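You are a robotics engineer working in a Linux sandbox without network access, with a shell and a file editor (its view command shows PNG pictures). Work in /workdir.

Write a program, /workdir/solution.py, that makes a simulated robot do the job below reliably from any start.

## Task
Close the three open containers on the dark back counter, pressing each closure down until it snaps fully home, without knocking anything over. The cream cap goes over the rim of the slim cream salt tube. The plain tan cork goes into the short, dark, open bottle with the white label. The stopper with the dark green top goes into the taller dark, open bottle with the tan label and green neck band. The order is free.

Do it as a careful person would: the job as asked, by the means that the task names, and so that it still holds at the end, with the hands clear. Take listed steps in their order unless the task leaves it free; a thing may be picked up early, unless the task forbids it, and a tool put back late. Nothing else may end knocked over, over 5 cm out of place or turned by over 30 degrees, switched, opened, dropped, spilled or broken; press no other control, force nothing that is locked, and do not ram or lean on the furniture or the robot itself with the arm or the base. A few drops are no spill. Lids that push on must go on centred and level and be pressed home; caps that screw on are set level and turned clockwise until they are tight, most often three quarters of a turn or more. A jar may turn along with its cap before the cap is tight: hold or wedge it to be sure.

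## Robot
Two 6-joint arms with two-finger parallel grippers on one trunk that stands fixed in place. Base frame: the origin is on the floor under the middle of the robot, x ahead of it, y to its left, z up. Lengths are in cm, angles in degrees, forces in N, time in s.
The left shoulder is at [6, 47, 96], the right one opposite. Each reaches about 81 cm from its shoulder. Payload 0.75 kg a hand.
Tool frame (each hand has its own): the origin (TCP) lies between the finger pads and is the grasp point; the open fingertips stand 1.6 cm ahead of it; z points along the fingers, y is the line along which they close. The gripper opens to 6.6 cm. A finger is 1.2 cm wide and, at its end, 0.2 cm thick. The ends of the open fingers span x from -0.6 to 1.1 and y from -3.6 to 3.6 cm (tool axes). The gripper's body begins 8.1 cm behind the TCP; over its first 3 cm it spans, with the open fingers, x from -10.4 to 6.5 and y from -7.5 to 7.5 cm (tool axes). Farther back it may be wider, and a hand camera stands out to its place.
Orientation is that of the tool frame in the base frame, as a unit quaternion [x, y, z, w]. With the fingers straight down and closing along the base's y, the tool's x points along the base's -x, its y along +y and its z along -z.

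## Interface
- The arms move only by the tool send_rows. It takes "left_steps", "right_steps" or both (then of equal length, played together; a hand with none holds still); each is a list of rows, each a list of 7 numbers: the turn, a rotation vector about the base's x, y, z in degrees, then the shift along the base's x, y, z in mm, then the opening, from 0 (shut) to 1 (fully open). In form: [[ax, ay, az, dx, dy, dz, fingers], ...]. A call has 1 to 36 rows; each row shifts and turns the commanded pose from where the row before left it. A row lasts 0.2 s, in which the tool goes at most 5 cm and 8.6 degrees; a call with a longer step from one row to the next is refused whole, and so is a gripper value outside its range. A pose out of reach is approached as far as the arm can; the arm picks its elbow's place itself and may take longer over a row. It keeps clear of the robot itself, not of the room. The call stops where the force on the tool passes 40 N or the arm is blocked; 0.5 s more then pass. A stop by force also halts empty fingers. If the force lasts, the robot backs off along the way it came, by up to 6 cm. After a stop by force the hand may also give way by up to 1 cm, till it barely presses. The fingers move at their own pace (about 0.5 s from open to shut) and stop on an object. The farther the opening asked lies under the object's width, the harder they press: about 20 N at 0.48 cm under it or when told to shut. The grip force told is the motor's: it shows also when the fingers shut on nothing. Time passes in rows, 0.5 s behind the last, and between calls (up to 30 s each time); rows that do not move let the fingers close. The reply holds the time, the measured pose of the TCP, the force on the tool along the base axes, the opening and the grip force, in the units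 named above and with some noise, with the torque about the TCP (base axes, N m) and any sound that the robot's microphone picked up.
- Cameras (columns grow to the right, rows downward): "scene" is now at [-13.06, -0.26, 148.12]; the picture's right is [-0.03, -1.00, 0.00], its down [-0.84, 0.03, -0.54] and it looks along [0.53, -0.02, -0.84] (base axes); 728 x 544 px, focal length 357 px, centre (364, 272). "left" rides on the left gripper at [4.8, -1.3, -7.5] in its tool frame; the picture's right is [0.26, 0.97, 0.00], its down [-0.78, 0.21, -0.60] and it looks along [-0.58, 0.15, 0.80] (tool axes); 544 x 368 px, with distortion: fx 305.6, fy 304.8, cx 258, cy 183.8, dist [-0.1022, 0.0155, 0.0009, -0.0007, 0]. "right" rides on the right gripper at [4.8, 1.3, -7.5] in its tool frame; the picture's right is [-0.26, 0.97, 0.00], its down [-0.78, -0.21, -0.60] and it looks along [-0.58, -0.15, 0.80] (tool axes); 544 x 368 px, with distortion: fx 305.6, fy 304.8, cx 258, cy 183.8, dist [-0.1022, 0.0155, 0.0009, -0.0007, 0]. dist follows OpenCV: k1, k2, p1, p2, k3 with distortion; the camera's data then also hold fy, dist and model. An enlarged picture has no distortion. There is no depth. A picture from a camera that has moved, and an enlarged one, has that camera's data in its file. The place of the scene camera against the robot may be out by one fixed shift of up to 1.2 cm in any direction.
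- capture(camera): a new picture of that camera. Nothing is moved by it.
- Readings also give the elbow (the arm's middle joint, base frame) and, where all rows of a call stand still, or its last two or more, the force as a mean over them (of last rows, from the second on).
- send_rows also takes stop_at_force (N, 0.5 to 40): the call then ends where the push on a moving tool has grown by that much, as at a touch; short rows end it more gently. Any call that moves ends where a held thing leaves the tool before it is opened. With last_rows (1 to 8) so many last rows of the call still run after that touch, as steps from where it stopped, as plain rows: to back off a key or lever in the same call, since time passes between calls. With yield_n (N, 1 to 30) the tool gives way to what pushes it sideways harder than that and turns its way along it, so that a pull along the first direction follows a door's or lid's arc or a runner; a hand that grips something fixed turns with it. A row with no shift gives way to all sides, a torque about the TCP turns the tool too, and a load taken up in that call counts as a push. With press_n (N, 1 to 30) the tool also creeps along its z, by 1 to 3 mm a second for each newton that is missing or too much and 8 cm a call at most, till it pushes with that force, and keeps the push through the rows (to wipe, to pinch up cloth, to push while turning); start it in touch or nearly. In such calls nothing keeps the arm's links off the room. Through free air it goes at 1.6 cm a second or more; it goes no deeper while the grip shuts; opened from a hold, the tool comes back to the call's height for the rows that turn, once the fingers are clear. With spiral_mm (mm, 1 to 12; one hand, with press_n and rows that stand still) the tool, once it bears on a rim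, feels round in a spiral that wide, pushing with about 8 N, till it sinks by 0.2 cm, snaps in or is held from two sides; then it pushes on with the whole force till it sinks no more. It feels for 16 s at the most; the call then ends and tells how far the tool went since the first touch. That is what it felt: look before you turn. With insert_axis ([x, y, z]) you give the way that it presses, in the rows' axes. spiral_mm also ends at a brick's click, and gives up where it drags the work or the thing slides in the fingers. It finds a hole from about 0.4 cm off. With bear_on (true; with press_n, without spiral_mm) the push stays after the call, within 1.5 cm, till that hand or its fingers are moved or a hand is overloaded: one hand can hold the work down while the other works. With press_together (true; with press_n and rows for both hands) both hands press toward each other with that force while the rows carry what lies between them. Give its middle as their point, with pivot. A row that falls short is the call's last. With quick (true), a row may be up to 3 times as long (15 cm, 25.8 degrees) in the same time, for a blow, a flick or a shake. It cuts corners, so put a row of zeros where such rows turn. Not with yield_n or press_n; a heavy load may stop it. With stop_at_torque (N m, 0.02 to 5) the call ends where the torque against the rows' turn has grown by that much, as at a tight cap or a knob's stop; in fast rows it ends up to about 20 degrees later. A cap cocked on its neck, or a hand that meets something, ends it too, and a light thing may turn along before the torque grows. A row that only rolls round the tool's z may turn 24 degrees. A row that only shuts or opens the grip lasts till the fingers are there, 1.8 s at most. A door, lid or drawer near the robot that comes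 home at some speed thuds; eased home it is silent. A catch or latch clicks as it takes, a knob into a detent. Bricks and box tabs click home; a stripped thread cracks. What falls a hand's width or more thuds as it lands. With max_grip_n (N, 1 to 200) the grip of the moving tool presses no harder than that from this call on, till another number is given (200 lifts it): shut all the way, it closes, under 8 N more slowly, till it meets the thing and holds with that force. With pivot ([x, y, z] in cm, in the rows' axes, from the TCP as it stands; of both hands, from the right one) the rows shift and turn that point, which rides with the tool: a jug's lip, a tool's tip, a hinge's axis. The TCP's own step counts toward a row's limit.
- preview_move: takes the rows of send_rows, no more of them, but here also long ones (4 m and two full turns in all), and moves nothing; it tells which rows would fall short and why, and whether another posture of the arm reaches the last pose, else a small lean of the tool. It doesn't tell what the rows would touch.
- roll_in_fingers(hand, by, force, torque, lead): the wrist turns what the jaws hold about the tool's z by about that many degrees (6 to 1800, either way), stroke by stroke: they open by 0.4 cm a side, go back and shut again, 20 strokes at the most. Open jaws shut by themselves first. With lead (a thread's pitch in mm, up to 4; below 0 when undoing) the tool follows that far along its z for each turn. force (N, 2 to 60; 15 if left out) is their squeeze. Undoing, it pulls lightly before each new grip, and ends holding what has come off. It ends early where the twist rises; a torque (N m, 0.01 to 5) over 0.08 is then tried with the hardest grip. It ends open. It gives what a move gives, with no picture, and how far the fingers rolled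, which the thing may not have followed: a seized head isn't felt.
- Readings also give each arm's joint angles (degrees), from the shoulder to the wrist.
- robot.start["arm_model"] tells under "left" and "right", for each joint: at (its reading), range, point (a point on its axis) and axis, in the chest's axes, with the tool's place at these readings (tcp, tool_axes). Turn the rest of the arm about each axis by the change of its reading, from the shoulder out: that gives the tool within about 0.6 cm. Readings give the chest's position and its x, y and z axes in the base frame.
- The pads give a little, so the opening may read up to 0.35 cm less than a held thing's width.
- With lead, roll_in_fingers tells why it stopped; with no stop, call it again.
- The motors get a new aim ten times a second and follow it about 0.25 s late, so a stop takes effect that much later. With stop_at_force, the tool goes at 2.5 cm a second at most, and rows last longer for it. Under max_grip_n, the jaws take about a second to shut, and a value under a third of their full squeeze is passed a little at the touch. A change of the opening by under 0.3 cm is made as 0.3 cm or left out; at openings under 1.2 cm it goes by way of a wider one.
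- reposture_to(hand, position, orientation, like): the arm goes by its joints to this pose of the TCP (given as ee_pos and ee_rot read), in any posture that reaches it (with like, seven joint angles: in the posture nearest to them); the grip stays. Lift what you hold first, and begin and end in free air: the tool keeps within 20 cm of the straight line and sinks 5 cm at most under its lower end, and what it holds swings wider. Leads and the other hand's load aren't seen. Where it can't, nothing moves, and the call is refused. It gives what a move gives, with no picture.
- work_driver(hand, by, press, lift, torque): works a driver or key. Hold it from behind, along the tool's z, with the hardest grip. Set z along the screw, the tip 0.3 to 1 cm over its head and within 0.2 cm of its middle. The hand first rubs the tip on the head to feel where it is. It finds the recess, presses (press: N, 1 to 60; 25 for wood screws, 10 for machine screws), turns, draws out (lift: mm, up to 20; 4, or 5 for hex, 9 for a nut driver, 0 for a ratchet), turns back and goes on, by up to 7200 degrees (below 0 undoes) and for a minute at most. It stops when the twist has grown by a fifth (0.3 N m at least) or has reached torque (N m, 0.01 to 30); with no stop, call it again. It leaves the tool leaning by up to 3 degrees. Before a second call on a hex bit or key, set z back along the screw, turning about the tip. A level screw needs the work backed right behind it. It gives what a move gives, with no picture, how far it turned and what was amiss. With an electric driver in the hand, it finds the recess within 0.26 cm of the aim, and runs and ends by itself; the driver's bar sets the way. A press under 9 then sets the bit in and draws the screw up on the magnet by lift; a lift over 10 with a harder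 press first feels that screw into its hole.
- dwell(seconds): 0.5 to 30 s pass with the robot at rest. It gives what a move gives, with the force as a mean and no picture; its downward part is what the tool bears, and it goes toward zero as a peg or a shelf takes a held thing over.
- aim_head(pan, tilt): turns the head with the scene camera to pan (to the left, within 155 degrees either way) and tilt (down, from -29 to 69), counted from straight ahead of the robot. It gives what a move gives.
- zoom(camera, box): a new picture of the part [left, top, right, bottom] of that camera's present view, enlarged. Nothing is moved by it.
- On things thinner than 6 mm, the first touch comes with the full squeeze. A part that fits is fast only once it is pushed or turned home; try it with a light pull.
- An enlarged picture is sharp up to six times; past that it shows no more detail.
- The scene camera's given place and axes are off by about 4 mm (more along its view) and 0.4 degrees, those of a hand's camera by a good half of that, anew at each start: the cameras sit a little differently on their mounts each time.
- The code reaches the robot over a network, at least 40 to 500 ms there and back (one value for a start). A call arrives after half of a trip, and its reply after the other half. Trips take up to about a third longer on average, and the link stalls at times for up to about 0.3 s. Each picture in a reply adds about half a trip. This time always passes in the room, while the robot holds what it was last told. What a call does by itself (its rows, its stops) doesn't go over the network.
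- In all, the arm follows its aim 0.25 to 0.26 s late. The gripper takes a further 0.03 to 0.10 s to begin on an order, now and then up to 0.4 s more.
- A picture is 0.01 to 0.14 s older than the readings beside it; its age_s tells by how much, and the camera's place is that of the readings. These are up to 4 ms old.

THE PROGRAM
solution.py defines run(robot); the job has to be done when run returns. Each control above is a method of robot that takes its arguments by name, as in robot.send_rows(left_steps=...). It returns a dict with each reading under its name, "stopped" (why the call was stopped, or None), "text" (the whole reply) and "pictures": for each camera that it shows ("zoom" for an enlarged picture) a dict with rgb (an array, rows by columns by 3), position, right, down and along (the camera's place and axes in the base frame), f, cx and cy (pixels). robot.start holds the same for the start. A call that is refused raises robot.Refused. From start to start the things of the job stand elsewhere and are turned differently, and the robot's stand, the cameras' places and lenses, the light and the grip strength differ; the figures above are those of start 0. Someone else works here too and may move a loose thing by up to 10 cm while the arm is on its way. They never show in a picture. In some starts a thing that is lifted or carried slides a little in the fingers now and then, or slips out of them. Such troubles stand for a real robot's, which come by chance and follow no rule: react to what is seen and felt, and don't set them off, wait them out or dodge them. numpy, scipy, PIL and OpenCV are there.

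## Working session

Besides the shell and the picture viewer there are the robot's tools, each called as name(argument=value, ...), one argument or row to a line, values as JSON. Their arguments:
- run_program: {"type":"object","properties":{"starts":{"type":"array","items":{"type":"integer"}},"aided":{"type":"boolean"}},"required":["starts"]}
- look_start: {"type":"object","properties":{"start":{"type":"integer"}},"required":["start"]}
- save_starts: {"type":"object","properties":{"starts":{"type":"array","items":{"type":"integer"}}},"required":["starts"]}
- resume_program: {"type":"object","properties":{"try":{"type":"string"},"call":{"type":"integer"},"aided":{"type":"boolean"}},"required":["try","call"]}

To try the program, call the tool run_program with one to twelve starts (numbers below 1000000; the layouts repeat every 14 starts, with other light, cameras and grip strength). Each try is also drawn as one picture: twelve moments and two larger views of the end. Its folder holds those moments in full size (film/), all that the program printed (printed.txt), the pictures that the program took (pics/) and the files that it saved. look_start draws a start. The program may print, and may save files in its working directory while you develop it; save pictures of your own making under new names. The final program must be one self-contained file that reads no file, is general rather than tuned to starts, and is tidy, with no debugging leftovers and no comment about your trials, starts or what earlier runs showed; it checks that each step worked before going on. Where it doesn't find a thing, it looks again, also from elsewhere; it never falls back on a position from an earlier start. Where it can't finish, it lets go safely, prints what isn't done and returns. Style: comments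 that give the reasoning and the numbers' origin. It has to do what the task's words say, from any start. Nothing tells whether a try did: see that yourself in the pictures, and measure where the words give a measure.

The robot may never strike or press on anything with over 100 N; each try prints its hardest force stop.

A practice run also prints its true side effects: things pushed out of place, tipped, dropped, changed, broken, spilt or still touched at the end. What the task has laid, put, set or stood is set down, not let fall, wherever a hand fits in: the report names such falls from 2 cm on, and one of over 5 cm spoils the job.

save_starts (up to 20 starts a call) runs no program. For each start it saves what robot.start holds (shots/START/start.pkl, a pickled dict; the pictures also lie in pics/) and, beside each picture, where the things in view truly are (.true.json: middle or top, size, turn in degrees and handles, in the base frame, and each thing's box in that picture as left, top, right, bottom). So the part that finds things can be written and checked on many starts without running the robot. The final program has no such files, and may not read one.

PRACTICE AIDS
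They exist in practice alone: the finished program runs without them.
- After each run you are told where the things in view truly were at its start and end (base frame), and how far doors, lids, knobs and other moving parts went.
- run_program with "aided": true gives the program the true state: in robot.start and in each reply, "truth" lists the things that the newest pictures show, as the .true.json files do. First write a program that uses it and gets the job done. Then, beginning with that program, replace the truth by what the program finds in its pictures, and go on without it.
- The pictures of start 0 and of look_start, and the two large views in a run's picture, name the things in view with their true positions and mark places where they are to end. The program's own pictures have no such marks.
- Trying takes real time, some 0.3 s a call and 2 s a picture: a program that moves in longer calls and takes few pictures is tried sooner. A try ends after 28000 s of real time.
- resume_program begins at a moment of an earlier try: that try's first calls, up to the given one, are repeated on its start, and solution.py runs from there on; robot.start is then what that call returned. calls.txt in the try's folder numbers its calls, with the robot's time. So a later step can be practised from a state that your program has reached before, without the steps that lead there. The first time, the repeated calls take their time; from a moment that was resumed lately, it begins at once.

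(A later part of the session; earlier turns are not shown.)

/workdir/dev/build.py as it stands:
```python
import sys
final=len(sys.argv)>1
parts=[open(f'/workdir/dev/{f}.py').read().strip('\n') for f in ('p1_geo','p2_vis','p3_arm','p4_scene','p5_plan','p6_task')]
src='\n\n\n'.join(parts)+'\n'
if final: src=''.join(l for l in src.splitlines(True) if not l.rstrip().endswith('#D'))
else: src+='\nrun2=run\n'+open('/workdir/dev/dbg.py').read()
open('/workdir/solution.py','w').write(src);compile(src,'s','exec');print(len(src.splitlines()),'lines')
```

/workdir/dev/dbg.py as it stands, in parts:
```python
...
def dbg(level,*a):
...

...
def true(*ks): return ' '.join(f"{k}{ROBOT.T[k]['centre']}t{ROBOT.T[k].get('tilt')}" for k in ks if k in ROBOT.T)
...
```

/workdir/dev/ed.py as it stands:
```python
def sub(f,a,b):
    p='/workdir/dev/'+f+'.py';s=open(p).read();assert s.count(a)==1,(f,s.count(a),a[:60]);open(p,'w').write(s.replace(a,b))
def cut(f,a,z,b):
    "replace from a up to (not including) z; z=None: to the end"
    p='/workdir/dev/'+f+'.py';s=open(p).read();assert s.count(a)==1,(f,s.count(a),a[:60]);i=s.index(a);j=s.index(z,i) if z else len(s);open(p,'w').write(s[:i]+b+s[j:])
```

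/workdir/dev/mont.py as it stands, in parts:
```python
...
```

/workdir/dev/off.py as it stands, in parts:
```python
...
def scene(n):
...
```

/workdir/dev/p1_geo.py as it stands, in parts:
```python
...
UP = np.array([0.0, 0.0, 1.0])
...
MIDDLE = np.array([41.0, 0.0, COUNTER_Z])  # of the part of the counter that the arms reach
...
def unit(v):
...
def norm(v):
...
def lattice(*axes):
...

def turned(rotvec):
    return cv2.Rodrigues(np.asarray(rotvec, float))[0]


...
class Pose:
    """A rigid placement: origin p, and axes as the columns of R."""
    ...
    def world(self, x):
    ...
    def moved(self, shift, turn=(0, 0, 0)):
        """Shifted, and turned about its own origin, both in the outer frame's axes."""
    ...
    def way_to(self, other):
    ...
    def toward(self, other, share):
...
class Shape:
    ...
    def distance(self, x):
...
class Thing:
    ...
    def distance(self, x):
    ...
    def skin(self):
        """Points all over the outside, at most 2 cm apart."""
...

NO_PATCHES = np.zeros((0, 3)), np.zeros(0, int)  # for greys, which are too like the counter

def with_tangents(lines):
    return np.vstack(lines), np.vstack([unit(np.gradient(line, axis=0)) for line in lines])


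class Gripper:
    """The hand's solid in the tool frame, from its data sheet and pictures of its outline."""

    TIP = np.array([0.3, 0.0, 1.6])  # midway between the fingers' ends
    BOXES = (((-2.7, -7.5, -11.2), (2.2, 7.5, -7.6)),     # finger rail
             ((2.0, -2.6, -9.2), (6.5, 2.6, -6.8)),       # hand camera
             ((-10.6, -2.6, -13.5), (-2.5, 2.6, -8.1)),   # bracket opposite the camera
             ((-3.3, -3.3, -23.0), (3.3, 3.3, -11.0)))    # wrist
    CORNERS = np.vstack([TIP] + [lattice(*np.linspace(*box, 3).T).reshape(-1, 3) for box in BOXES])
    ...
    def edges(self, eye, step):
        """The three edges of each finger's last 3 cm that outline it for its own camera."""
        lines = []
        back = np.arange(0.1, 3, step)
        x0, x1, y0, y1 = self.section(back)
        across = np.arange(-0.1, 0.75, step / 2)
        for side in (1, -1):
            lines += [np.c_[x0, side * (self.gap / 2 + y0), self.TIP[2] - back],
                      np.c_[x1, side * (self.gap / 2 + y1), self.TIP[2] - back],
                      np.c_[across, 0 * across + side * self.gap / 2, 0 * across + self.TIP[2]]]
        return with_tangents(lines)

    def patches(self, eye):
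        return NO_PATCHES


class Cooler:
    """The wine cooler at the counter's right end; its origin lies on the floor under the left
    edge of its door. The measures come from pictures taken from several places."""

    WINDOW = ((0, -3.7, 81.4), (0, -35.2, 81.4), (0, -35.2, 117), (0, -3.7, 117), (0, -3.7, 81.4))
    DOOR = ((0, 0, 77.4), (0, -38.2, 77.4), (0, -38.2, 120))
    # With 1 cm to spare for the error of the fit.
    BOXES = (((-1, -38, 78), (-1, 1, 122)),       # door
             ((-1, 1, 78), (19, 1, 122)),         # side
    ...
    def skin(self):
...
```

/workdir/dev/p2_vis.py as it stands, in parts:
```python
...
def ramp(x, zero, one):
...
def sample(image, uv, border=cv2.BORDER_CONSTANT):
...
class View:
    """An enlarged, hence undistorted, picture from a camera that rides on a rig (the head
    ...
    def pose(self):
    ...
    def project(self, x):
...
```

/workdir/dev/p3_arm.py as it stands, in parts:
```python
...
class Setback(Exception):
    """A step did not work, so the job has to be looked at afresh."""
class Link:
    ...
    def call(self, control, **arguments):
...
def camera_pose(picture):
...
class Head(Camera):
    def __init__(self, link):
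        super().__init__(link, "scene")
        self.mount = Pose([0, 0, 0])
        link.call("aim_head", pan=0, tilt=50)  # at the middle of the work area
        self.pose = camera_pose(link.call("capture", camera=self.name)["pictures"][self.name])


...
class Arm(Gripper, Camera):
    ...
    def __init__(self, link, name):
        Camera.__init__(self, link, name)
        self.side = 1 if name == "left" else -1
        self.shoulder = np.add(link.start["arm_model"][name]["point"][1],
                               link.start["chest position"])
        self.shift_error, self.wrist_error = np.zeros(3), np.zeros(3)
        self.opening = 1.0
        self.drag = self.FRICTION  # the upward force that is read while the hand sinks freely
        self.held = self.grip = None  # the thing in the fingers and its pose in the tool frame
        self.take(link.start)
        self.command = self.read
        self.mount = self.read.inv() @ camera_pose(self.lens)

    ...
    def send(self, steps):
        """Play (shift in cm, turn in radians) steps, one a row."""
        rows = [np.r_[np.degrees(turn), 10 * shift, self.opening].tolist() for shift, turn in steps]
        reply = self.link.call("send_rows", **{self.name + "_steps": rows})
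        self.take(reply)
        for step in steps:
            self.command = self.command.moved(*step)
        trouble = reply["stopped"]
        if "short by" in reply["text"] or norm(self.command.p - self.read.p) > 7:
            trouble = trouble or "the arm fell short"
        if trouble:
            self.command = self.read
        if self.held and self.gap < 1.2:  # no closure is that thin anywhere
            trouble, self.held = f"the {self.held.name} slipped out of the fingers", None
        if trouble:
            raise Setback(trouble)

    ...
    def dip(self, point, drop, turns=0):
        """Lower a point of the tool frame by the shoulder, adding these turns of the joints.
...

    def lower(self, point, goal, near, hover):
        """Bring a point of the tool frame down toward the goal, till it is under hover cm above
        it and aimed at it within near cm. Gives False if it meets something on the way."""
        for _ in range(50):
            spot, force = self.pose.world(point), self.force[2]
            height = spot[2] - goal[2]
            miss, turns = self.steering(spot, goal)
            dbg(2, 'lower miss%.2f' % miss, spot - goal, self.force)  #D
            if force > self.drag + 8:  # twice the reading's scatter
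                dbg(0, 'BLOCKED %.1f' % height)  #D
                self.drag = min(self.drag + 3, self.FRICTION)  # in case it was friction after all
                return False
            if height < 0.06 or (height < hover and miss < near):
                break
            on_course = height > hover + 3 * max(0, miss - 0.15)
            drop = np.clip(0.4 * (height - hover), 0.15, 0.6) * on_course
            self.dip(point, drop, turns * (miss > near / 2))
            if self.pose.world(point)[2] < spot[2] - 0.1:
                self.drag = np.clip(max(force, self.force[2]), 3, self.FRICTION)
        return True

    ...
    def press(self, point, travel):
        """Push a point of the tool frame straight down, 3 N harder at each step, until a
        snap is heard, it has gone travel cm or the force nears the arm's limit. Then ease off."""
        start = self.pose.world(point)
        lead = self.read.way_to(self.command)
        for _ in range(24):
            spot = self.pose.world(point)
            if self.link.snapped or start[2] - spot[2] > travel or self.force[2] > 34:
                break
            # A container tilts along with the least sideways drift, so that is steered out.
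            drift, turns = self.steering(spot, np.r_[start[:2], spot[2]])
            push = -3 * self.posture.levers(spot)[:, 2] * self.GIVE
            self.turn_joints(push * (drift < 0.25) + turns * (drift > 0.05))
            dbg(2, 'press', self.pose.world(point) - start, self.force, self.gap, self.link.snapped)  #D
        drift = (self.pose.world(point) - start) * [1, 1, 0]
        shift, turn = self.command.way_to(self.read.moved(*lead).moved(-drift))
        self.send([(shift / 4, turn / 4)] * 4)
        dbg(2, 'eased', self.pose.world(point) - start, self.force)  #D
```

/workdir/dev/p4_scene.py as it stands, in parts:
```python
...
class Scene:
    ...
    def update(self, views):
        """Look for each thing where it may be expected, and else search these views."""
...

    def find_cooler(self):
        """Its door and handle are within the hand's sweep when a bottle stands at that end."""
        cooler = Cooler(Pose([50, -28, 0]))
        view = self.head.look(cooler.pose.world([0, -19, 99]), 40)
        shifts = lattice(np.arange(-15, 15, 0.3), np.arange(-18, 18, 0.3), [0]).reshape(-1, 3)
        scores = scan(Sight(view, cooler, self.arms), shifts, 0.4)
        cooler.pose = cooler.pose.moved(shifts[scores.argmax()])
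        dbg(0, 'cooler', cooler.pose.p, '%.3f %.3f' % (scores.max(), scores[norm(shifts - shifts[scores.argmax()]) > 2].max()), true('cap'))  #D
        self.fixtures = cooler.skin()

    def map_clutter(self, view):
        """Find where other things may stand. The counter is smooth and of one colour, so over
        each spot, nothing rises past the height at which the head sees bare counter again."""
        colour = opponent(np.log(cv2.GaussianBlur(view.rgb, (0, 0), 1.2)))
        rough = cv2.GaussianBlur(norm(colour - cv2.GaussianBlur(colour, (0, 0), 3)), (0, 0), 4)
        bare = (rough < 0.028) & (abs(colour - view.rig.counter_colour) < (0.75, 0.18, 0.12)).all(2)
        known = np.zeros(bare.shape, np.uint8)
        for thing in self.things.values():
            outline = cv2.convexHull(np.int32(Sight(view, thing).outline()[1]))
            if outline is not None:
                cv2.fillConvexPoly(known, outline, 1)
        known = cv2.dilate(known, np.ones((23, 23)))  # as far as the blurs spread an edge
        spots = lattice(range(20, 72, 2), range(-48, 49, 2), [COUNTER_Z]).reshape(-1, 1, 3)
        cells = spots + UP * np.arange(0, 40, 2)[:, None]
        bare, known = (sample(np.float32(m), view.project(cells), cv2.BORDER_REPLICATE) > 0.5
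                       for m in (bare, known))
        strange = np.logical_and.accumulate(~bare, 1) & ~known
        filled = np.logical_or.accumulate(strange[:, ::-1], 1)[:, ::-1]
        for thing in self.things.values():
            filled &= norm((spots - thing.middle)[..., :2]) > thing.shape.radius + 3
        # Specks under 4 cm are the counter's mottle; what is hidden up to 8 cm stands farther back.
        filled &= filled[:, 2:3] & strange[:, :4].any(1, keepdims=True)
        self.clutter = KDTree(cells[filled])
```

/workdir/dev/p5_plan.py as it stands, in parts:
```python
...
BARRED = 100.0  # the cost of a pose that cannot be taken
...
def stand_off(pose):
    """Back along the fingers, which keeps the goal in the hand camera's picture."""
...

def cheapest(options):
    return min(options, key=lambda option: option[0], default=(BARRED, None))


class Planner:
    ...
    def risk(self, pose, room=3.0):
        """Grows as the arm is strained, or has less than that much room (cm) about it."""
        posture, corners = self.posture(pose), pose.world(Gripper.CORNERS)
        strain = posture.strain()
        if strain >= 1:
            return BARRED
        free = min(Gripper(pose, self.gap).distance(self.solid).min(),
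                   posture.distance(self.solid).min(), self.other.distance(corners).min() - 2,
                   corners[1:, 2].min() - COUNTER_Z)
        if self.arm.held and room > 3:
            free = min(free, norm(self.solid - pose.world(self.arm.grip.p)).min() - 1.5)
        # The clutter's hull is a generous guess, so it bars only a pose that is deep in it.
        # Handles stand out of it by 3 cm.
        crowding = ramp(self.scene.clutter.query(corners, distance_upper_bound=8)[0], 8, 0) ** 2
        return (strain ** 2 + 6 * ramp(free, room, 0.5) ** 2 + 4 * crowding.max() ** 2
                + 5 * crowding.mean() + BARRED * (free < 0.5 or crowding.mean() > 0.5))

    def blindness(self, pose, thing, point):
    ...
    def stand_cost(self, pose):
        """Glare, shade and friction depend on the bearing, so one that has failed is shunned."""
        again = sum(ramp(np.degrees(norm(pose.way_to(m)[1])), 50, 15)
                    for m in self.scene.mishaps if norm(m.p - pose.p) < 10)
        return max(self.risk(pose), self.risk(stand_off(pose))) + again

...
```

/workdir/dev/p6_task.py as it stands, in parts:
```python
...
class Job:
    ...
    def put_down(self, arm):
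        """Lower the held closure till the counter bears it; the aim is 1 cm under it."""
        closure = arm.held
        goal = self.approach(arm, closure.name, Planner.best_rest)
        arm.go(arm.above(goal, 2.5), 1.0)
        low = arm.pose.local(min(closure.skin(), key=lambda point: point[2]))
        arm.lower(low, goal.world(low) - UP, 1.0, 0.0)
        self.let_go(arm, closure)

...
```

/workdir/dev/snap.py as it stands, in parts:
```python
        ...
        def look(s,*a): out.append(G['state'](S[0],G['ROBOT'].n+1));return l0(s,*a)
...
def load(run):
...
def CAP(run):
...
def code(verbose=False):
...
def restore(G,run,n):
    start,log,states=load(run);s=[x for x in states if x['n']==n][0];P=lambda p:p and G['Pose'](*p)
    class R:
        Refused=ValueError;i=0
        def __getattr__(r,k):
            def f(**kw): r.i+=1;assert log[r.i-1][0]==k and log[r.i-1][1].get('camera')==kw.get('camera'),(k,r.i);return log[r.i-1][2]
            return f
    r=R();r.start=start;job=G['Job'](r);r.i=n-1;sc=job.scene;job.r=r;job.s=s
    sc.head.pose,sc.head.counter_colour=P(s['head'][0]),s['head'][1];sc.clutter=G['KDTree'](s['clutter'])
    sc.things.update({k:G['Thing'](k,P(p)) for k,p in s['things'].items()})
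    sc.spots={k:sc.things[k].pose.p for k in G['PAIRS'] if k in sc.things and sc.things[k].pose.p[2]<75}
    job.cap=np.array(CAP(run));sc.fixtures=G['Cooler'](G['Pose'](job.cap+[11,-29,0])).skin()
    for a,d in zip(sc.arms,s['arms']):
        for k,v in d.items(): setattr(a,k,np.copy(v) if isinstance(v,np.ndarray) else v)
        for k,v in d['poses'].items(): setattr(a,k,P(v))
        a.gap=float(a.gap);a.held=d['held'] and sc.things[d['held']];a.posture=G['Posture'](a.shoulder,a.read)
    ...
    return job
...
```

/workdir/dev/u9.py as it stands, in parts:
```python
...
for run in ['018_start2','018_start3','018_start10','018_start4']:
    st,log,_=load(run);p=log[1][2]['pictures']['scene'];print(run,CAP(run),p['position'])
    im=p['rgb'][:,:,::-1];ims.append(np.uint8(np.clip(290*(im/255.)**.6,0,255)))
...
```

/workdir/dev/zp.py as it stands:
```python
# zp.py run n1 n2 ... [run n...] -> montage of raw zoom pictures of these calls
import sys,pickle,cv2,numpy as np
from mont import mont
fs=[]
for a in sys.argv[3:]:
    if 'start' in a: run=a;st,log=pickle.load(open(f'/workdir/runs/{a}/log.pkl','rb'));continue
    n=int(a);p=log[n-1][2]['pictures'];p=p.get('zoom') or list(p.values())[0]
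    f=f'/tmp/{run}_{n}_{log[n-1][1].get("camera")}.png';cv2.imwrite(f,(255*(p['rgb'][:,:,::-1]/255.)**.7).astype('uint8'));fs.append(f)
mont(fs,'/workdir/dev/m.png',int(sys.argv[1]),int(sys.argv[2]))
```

View /workdir/dev/m.png

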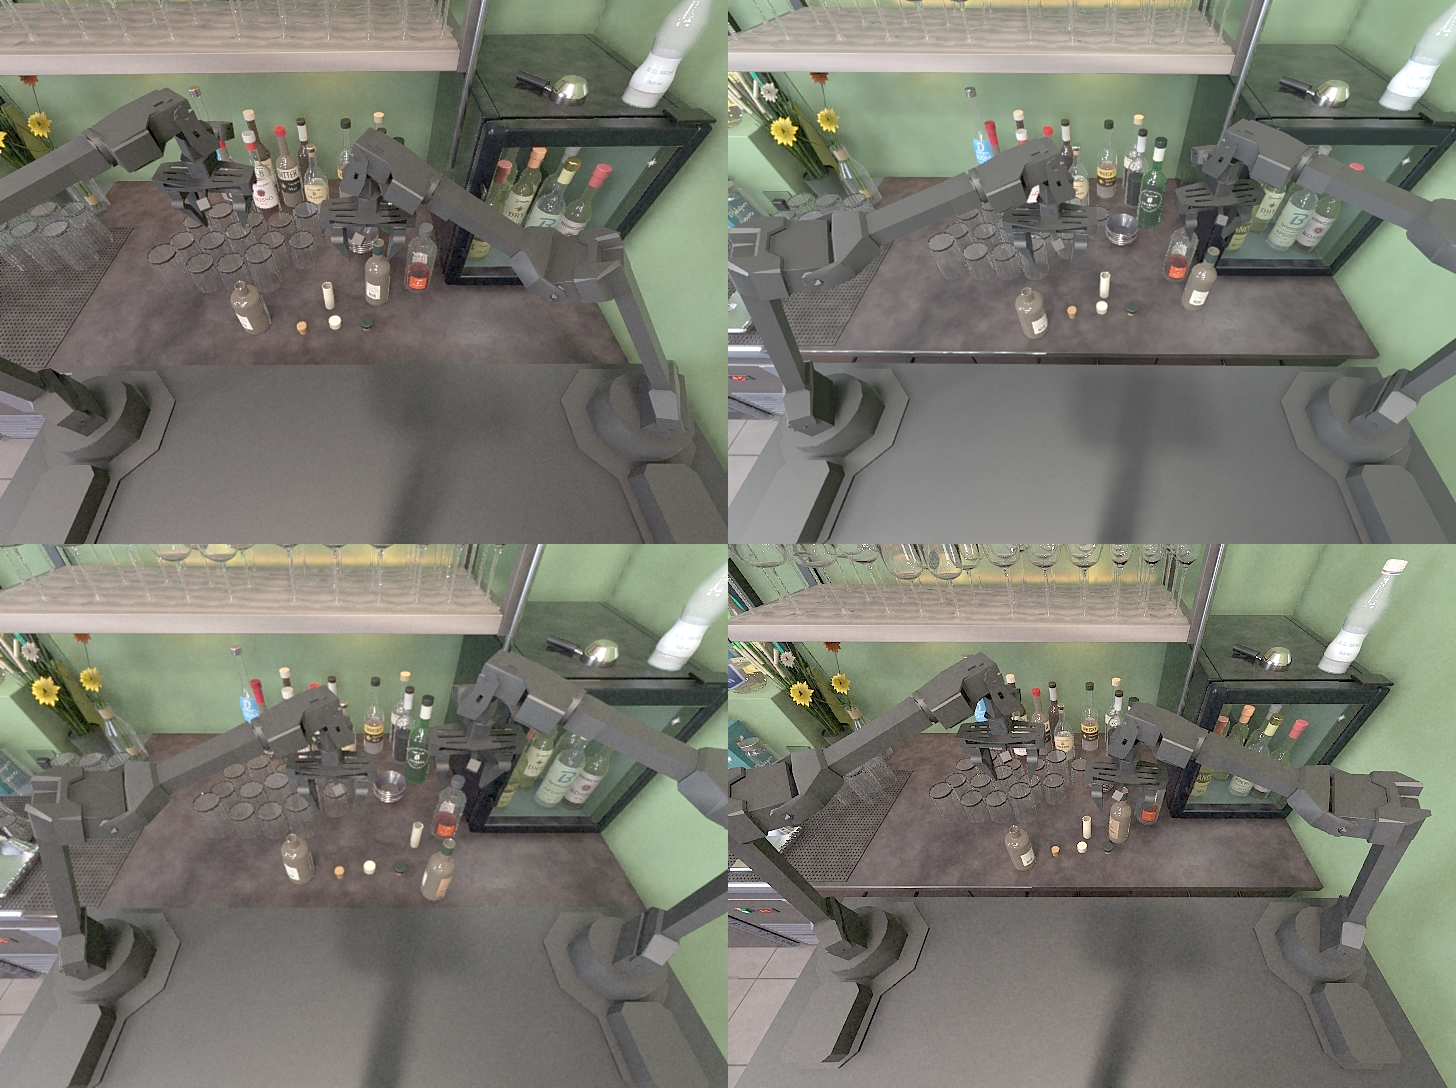

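```bash
cd /workdir/dev; cat > /tmp/e.py <<'E'
import sys;sys.path.insert(0,'/workdir/dev')
from ed import *
cut('p1_geo','class Cooler:',None,'''# The wine cooler at the counter's right end, from the point of the floor under its door's left
# edge. It was measured in pictures from several places, and is given 1 cm to spare.
COOLER = np.vstack([filled(*box, 2.5) for box in (
    ((-1, -38, 78), (-1, 1, 121)),         # door
    ((-1, 1, 78), (19, 1, 121)),           # side
    ((-4.5, -3.5, 91), (-4.5, -1, 108)),   # handle
    ((10, 0, 123), (10, 70, 126)))])       # edge of the shelf that runs on over the counter


def cooler_frame(out):
    """Points round the middle of the door's black frame, or that far (cm) out from it."""
    along, side = np.linspace(-0.9, 0.9, 25), np.ones(25)
    square = np.vstack([np.c_[along, side], np.c_[along, -side],
                        np.c_[side, along], np.c_[-side, along]])
    return np.c_[np.zeros(len(square)), [-19.3, 97.6] + square * np.add([17.5, 20.4], out)]
''')
sub('p1_geo','def turned(rotvec):','''def filled(low, high, step):
    """Points all through a box."""
    return lattice(*[np.linspace(a, b, int((b - a) / step) + 1)
                     for a, b in zip(low, high)]).reshape(-1, 3)


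def turned(rotvec):''')
cut('p1_geo','NO_PATCHES = ','class Gripper:','')
sub('p1_geo','''        return with_tangents(lines)

    def patches(self, eye):
        return NO_PATCHES
''','''        return np.vstack(lines), np.vstack([unit(np.gradient(line, axis=0)) for line in lines])

    def patches(self, eye):
        """None: the fingers' grey is too like the counter."""
        return np.zeros((0, 3)), np.zeros(0, int)
''')
cut('p4_scene','    def find_cooler(self):','    def map_clutter','''    def find_cooler(self, views):
        """Its handle is within the hand's sweep when a bottle stands at that end of the counter.
        The door's frame is the only large ring that is darker than what lies on both sides."""
        places = lattice(np.arange(35, 65, 0.4), np.arange(-46, -10, 0.4), [0]).reshape(-1, 1, 3)
        contrast = 0
        for view in views:
            inner, frame, outer = (
                sample(np.log(view.tone[..., 0]), view.project(places + cooler_frame(out)))
                for out in (-3, 0, 3))
            contrast = np.maximum(contrast, ramp(np.minimum(inner, outer) - frame, 0, 0.4))
        scores = contrast.mean(1)
        dbg(0, 'cooler', places[scores.argmax(), 0], '%.2f %.2f' % (scores.max(), scores[norm(places - places[scores.argmax()])[:, 0] > 3].max()), true('cap'))  #D
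        self.fixtures = COOLER + places[scores.argmax()]

''')
E
python3 /tmp/e.py; python3 build.py
sed -i "s/sc.fixtures=G\['Cooler'\](G\['Pose'\](job.cap+\[11,-29,0\])).skin()/sc.fixtures=G['COOLER']+job.cap+[11,-29,0]/" snap.py
cat > u7.py <<'E'
from snap import *
G=code();L=[];G['dbg']=lambda l,*a:L.append(a)
for run in [d.split('/')[-1] for d in glob.glob('/workdir/runs/01[78]*')]+['s_start%d'%i for i in range(20)]:
    if run[0]=='s': st=pickle.load(open(f'/workdir/shots/{run[7:]}/start.pkl','rb'));p=st['pictures']['scene']
    else: st,log,_=load(run);p=log[1][2]['pictures']['scene']
    class R:
        start=st;Refused=ValueError
        def __getattr__(s,k): return lambda **kw:dict(text='',pictures=dict(scene=p,zoom=p))
    j=G['Job'](R());h=j.scene.head;j.scene.find_cooler([G['View'](p,h,h.mount)]);print(run.replace('_start',':'),(L[-1][1]-CAP(run))[:2].round(1),L[-1][2],end=' | ')
E
python3 u7.py
```

```text
1752 lines
017:10 [ 10.8 -28.8] 0.69 0.54 | 018:3 [ 11.  -30.8] 0.70 0.61 | 018:2 [ 11.2 -28.8] 0.68 0.53 | 018:4 [ 10.2 -29. ] 0.80 0.51 | 017:2 [ 11.2 -28.8] 0.67 0.55 | 018:10 [ 10.8 -28.8] 0.69 0.54 | 017:6 [ 10.6 -30. ] 0.72 0.51 | 018:6 [ 10.6 -30. ] 0.72 0.51 | 017:1 [ 11.8 -29.8] 0.80 0.60 | 017:8 [  9.4 -27.6] 0.80 0.67 | 017:3 [ 10.6 -29.6] 0.70 0.47 | 018:8 [  9.4 -27.6] 0.80 0.67 | s:0 [ 10.  -28.4] 0.69 0.51 | s:1 [ 10.6 -28.2] 0.63 0.57 | s:2 [ 12.  -28.4] 0.68 0.44 | s:3 [ 10.2 -29.6] 0.74 0.49 | s:4 [ 10.2 -27.8] 0.79 0.52 | s:5 [  9.8 -29.2] 0.63 0.50 | s:6 [ 10.6 -30.4] 0.80 0.53 | s:7 [ 10.2 -27.2] 0.69 0.53 | s:8 [  9.8 -28. ] 0.80 0.49 | s:9 [  8.8 -28.4] 0.81 0.54 | s:10 [  9.6 -28. ] 0.49 0.30 | s:11 [ 11.  -28.2] 0.79 0.68 | s:12 [ 11.6 -29.2] 0.72 0.63 | s:13 [  8.8 -27.6] 0.63 0.40 | s:14 [  9.6 -28. ] 0.82 0.68 | s:15 [ 10.6 -29.4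] 0.72 0.66 | s:16 [ 10.4 -28. ] 0.44 0.33 | s:17 [ 10.2 -28.8] 0.82 0.52 | s:18 [  9.8 -29.4] 0.78 0.50 | s:19 [ 10.2 -27.2] 0.81 0.50 | 
```

```bash
cd /workdir/dev; grep -h -c BLOCKED ../runs/018*/dbg.txt | xargs; grep -h -B1 BLOCKED ../runs/018_start{2,4,6,8,10}/dbg.txt | head -30; cat rep.py; sed -n '/^ *\[14[0-9]\]/p' ../runs/018_start8/dbg.txt | cut -c1-200
```

```text
0 0 7 0 0 0
# one-paragraph digest of each try of a run
import sys,re,glob,numpy as np
V=lambda s:np.array(s.split(),float)
for d in sorted(glob.glob(f'/workdir/runs/{sys.argv[1]}_*'),key=lambda x:int(x.split('start')[1])):
    o=[];F=0;dr=0
    for l in open(d+'/dbg.txt'):
        n=re.match(r'\s*\[(\d+)\]',l)
        if not n: continue
        n=n[1];w=l.split()[1:];a=re.findall(r'\[([^]]*)\]',l)
        if not w: continue
        if w[0] in('PICK','PUSH','RECOVERY'): o.append(f'\n  [{n}] {w[0][:4] if w[0]!="PICK" else ""} {w[1]} {w[2][0]} {w[3]} {w[4]}');F=dr=0
        elif w[0] in('PLACE','REST'): o.append('->'+'rest'*(w[0]=='REST')+w[4])
        elif w[0]=='RIM': o.append('r')
        elif w[0]=='BLOCKED': o.append('b'+w[1])
        elif w[0]=='IN': o.append('IN');F=dr=0
        elif w[0]=='held' and (s:=np.linalg.norm(V(a[1])-V(a[3])))>.2: o.append('slid%.1f[%s]'%(s,n))
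        elif w[0]=='route' and float(w[1])>60: o.append('route%s[%s]'%(w[1],n))
        elif w[0]=='press': F=max(F,V(a[2])[2]);dr=max(dr,np.hypot(*V(a[1])[:2]))
        elif w[0]=='PRESSED': o.append('%s F%.0f dr%.2f d%s'%('SNAP' if w[2]=='True' else 'nosnap',F,dr,w[3]))
        elif w[0]=='doubt': o.append(f'?{w[1]}[{n}]')
        elif w[0].isupper(): o.append(f'<[{n}] '+' '.join(w[w[0]=='SETBACK':])[:70]+'>')
        elif w[0]=='#':
            t=re.sub(r"'stops so far[^']*'|'heard: snap'",'',' '.join(w[2:]))
            if len(t)>6: o.append(f'#[{n}]'+t[:60])
    print(d.split('/')[-1],'calls',n,open(d+'/printed.txt').read().strip().split('\n')[-1][:50],' '.join(o))
 [141] align right ['tube 0.65', 'stopper 0.30']
  [141] [-0.71 -0.2  -0.8 ] [ 3.58 -0.42  0.89]
 [141] pick look [36.19  0.07 75.5 ] [ 0. -0.  1.] stopper[37.0, 0.0, 75.5]t0
  [141] lower miss0.68 [-0.16  0.95  2.4 ] [ -9.3 -14.3   2.7]
  [142] lower miss0.48 [0.14 0.99 2.36] [2.8 5.7 3.1]
  [143] lower miss0.15 [0.57 0.62 2.35] [-0.1 -1.9  2.4]
  [144] lower miss0.18 [0.38 0.37 2.12] [4.3 5.9 4. ]
  [145] lower miss0.14 [0.44 0.4  2.01] [-0.3 -1.6  4.7]
  [146] lower miss0.11 [0.43 0.41 1.75] [4.3 5.4 4.8]
  [147] lower miss0.01 [0.28 0.38 1.42] [4.4 5.4 4.9]
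  [148] lower miss0.07 [0.14 0.3  1.08] [-16.4 -22.5   2.1]
 [149] align right ['tube 0.48', 'stopper 0.19']
  [149] [-0.02 -0.72  0.12] [3.68 0.98 1.04]
[149] SETBACK the stopper is not under the hand
```

```bash
cd /workdir/dev; python3 zp.py 2 600 018_start8 147 149; ls ../runs/018_start8 | head -5
```

```text
calls.txt
d027_pick.jpg
d029_pick.jpg
d034_pick.jpg
d040_pick.jpgTraceback (most recent call last):
  File "/workdir/dev/zp.py", line 7, in <module>
    n=int(a);p=log[n-1][2]['pictures'];p=p.get('zoom') or list(p.values())[0]
                                                          ~~~~~~~~~~~~~~~~^^^
IndexError: list index out of range
```

View /workdir/dev/m.png

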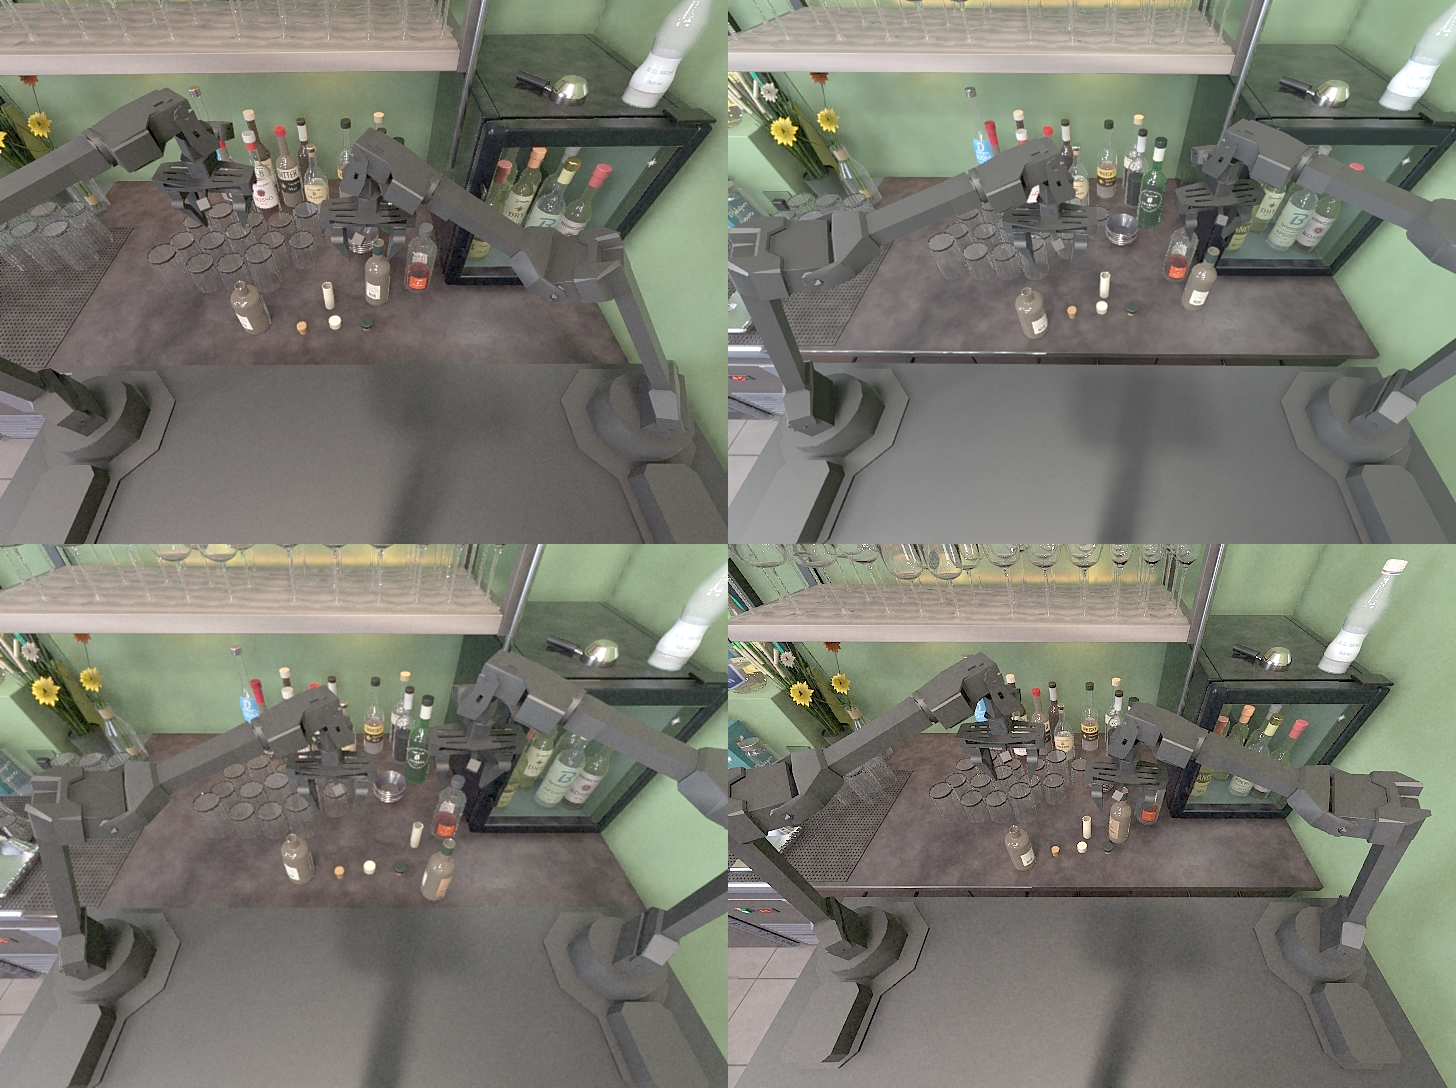

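```bash
cd /workdir/dev; python3 zp.py 2 520 018_start8 141 149 && cat > /tmp/t.py <<'E'
import sys;sys.path.insert(0,'/workdir/dev')
from snap import *
import cv2
G=code();ims=[]
for n in (141,149):
    j=restore(G,'018_start8',n);a=j.arm;v=a.look(j.things['stopper'].middle,5);f=v.features(1.0)
    c=G['opponent'](np.log(cv2.GaussianBlur(v.rgb,(0,0),3)))-a.counter_colour
    u=v.project(j.things['stopper'].top).astype(int);print(u,c[u[1],u[0]],c[u[1],u[0]+110],c[u[1]-100,u[0]])
    ims.append(cv2.resize(np.uint8(255*np.dstack([np.hypot(f[...,0],f[...,1]),f[...,4],f[...,3]])),(520,352)))
m=cv2.imread('/workdir/dev/m.png');cv2.imwrite('/workdir/dev/m.png',np.vstack([m,np.hstack(ims)]))
E
python3 /tmp/t.py
```

```text
[274 162] [ 0.43 -0.11  0.02] [-0.7  -0.08  0.02] [-1.36 -0.08  0.05]
[274 173] [ 0.45 -0.1   0.02] [-0.42 -0.13 -0.03] [-1.33 -0.    0.11]
```

View /workdir/dev/m.png

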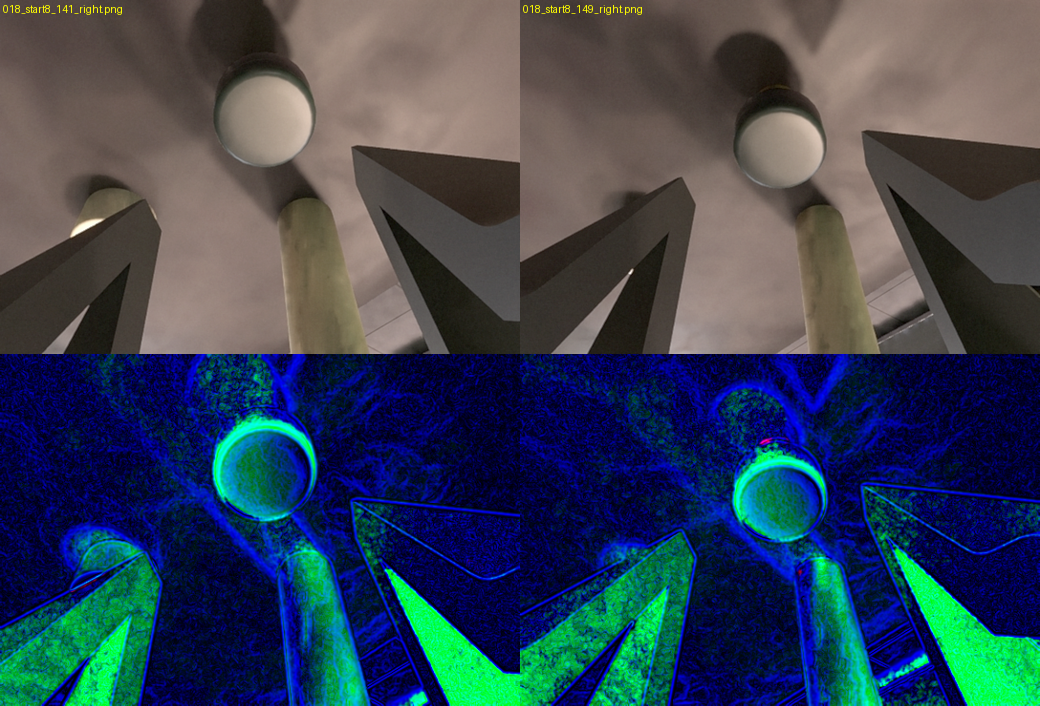

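```bash
cd /workdir/dev; cat > /tmp/e.py <<'E'
import sys;sys.path.insert(0,'/workdir/dev')
from ed import *
sub('p3_arm','''        self.pose = camera_pose(link.call("capture", camera=self.name)["pictures"][self.name])
''','''        picture = link.call("capture", camera=self.name)["pictures"][self.name]
        self.pose = camera_pose(picture)
        self.first_view = View(picture, self, self.mount)
''')
sub('p4_scene','def find_cooler(self, views):','def find_cooler(self):')
sub('p4_scene','''        for view in views:
            inner,''','''        # The right arm hides one part of it at the start, and another when it is parked.
        for view in self.head.first_view, self.head.look(MIDDLE, 100):
            inner,''')
sub('p3_arm','''        self.held = self.grip = None  # the thing''','''        self.bumps = []  # poses at which the hand met something that it did not expect
        self.held = self.grip = None  # the thing''')
sub('p3_arm','''        trouble = reply["stopped"]
''','''        trouble = reply["stopped"]
        if trouble and self.gap > 1.2:
            self.bumps.append(self.pose)
''')
sub('p3_arm','''        it and aimed at it within near cm. Gives False if it meets something on the way."""
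        for _ in range(50):''','''        it and aimed at it within near cm. Gives False if it touches down a little before."""
        for _ in range(50):''')
sub('p3_arm','''                dbg(0, 'BLOCKED %.1f' % height)  #D
''','''                dbg(0, 'BLOCKED %.1f' % height)  #D
                if height > early:
                    self.bumps.append(self.pose)
                    self.dip(point, -2.0)
                    raise Setback(f"the {self.name} hand met something on its way down")
''')
sub('p3_arm','def lower(self, point, goal, near, hover):','def lower(self, point, goal, near, hover, early=0.9):')
sub('p3_arm','Gives False if it touches down a little before."""','Gives False if it touches down, up to early cm\n        above the goal."""')
sub('p6_task','arm.lower(low, goal.world(low) - UP, 1.0, 0.0)','arm.lower(low, goal.world(low) - UP, 1.0, 0.0, early=2.2)')
sub('p3_arm','''            if self.link.snapped or start[2] - spot[2] > travel or self.force[2] > 34:
                break''','''            # Friction alone can read as 30 N sideways; the arm stops itself at 40 N in all.
            hard = self.force[2] > 34 or (self.force[2] > 25 and norm(self.force) > 36)
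            if self.link.snapped or hard or start[2] - spot[2] > travel:
                break''')
sub('p5_plan','''        return (strain ** 2 + 6 * ramp(free, room, 0.5) ** 2 + 4 * crowding.max() ** 2
                + 5 * crowding.mean() + BARRED * (free < 0.5 or crowding.mean() > 0.5))''','''        return (strain ** 2 + 6 * ramp(free, room, 0.5) ** 2 + 4 * crowding.max() ** 2
                + 5 * crowding.mean() + 5 * repeats(pose, self.arm.bumps)
                + BARRED * (free < 0.5 or crowding.mean() > 0.5))''')
sub('p5_plan','''        # Handles stand out of it by 3 cm.
''','')
sub('p5_plan','''        again = sum(ramp(np.degrees(norm(pose.way_to(m)[1])), 50, 15)
                    for m in self.scene.mishaps if norm(m.p - pose.p) < 10)
        return max(self.risk(pose), self.risk(stand_off(pose))) + again''','''        return max(self.risk(pose), self.risk(stand_off(pose))) + repeats(pose, self.scene.mishaps)''')
sub('p5_plan','def cheapest(options):','''def repeats(pose, earlier):
    """How many of the earlier poses this one resembles."""
    return sum(ramp(np.degrees(norm(pose.way_to(other)[1])), 50, 15)
               for other in earlier if norm(other.p - pose.p) < 10)


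def cheapest(options):''')
E
python3 /tmp/e.py; python3 build.py
cat > clr.py <<'E'
# true clearance of hand+links along the logged path, per obstacle
from snap import *
import json
G=code();Pose=G['Pose'];Rot=G['Rotation']
for d in sorted(glob.glob(f'/workdir/runs/{sys.argv[1]}_*'),key=lambda x:int(x.split('start')[1])):
    run=d.split('/')[-1];st,log,states=load(run);cap=np.array(CAP(run));O={}
    T={}
    for f in glob.glob(f'/workdir/shots/{int(run.split("start")[1])%14}/**/*.true.json',recursive=True):
        t=json.load(open(f));T.update({(o['name'],)+tuple(o['centre']):o for o in (t if isinstance(t,list) else t.get('things',t)) if 'centre' in o})
    def cyl(c,r,z0,z1): h,a=G['lattice'](np.linspace(z0,z1,6),np.radians(range(0,360,20))).reshape(-1,2).T;return np.c_[c[0]+r*np.cos(a),c[1]+r*np.sin(a),h]
    O['glass']=np.vstack([cyl(cap+[x,y,0],3.8,74,z) for x,y,z in[(14,19.6,86.5),(14,28,82.8),(14,36,86.5),(22.5,10.1,82.8),(22.5,18.4,86.5)]])
    O['syrup']=np.vstack([cyl(cap+[13,-22,0],3.6,74,88),cyl(cap+[13,-22,0],1.6,88,95.5)])
    F=G['filled'];O['door']=F((11,-68,76),(11,-29,120),2)+cap;O['handle']=F((7.7,-31.7,92),(7.7,-30.7,107),1)+cap;O['shelf']=F((22,-29,123),(22,50,126),2)+cap
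    S=[s for s in states if len(s['things'])==6 and np.any(s['arms'][1]['wrist_error'])];off=S[0]['things']['cap'][0]*[1,1,0]-cap
    best={};last={};k=0
    for n,(c,kw,r) in enumerate(log,1):
        if c!='send_rows' or n<S[0]['n']: continue
        s=([x for x in states if x['n']>n+1] or states[-1:])[0];side='left' if 'left_steps' in kw else 'right';a=s['arms'][side=='right']
        sh=np.add(st['arm_model'][side]['point'][1],st['chest position']);rd=Pose(r[side+'_ee_pos'],Rot.from_quat(r[side+'_ee_rot']).as_matrix())
        p=rd.moved(a['shift_error']-off,a['wrist_error']@G['Posture'](sh,rd).axes[3:]);q=last.get(side,p);last[side]=p
        ob=dict(O);ob.update({t:G['Thing'](t,Pose(*s['things'][t]).moved(-off)).skin() for t in('tall','short','tube') if t in s['things'] and np.linalg.norm(s['things'][t][0]+[0,0,G['SHAPES'][t].height]-off-p.p)>5})
        m=int(np.linalg.norm(p.p-q.p)/2+np.linalg.norm(q.way_to(p)[1])*6)+1
        for i in range(m):
            x=q.toward(p,(i+1)/m);g=G['Gripper'](x,r[side+'_finger_gap']);po=G['Posture'](sh,x)
            for name,pts in ob.items():
                v=min(g.distance(pts).min(),po.distance(pts).min())
                if v<best.get(name,(99,))[0]: best[name]=(v,n,side[0])
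    print(run,off[:2].round(1),' '.join('%s %.1f[%d%s]'%(k,*v) for k,v in sorted(best.items(),key=lambda e:e[1]) if v[0]<4))
E
python3 clr.py 018
```

```text
1769 lines
018_start2 [0.6 0. ] tall 1.2[166l] short 1.6[84l] tube 2.0[193l]
018_start3 [-0.6 -0.6] handle -0.1[574r] door 0.0[562r] short 1.2[107l] tall 1.8[577r] tube 2.3[312r]
018_start4 [-0.4  0.2] tall 1.3[406l] short 1.4[90l] tube 1.8[362l]
018_start6 [-0.1 -0.8] tall 1.5[182r] short 1.6[90l] tube 1.8[217r]
018_start8 [-0.5  0. ] tall 0.7[281r] short 1.1[36l] tube 1.2[35l] door 3.6[287r] handle 3.7[293r]
018_start10 [-0.7  0.4] syrup 0.0[294r] short 1.5[94l] tall 1.5[207r] tube 3.5[267r]
```

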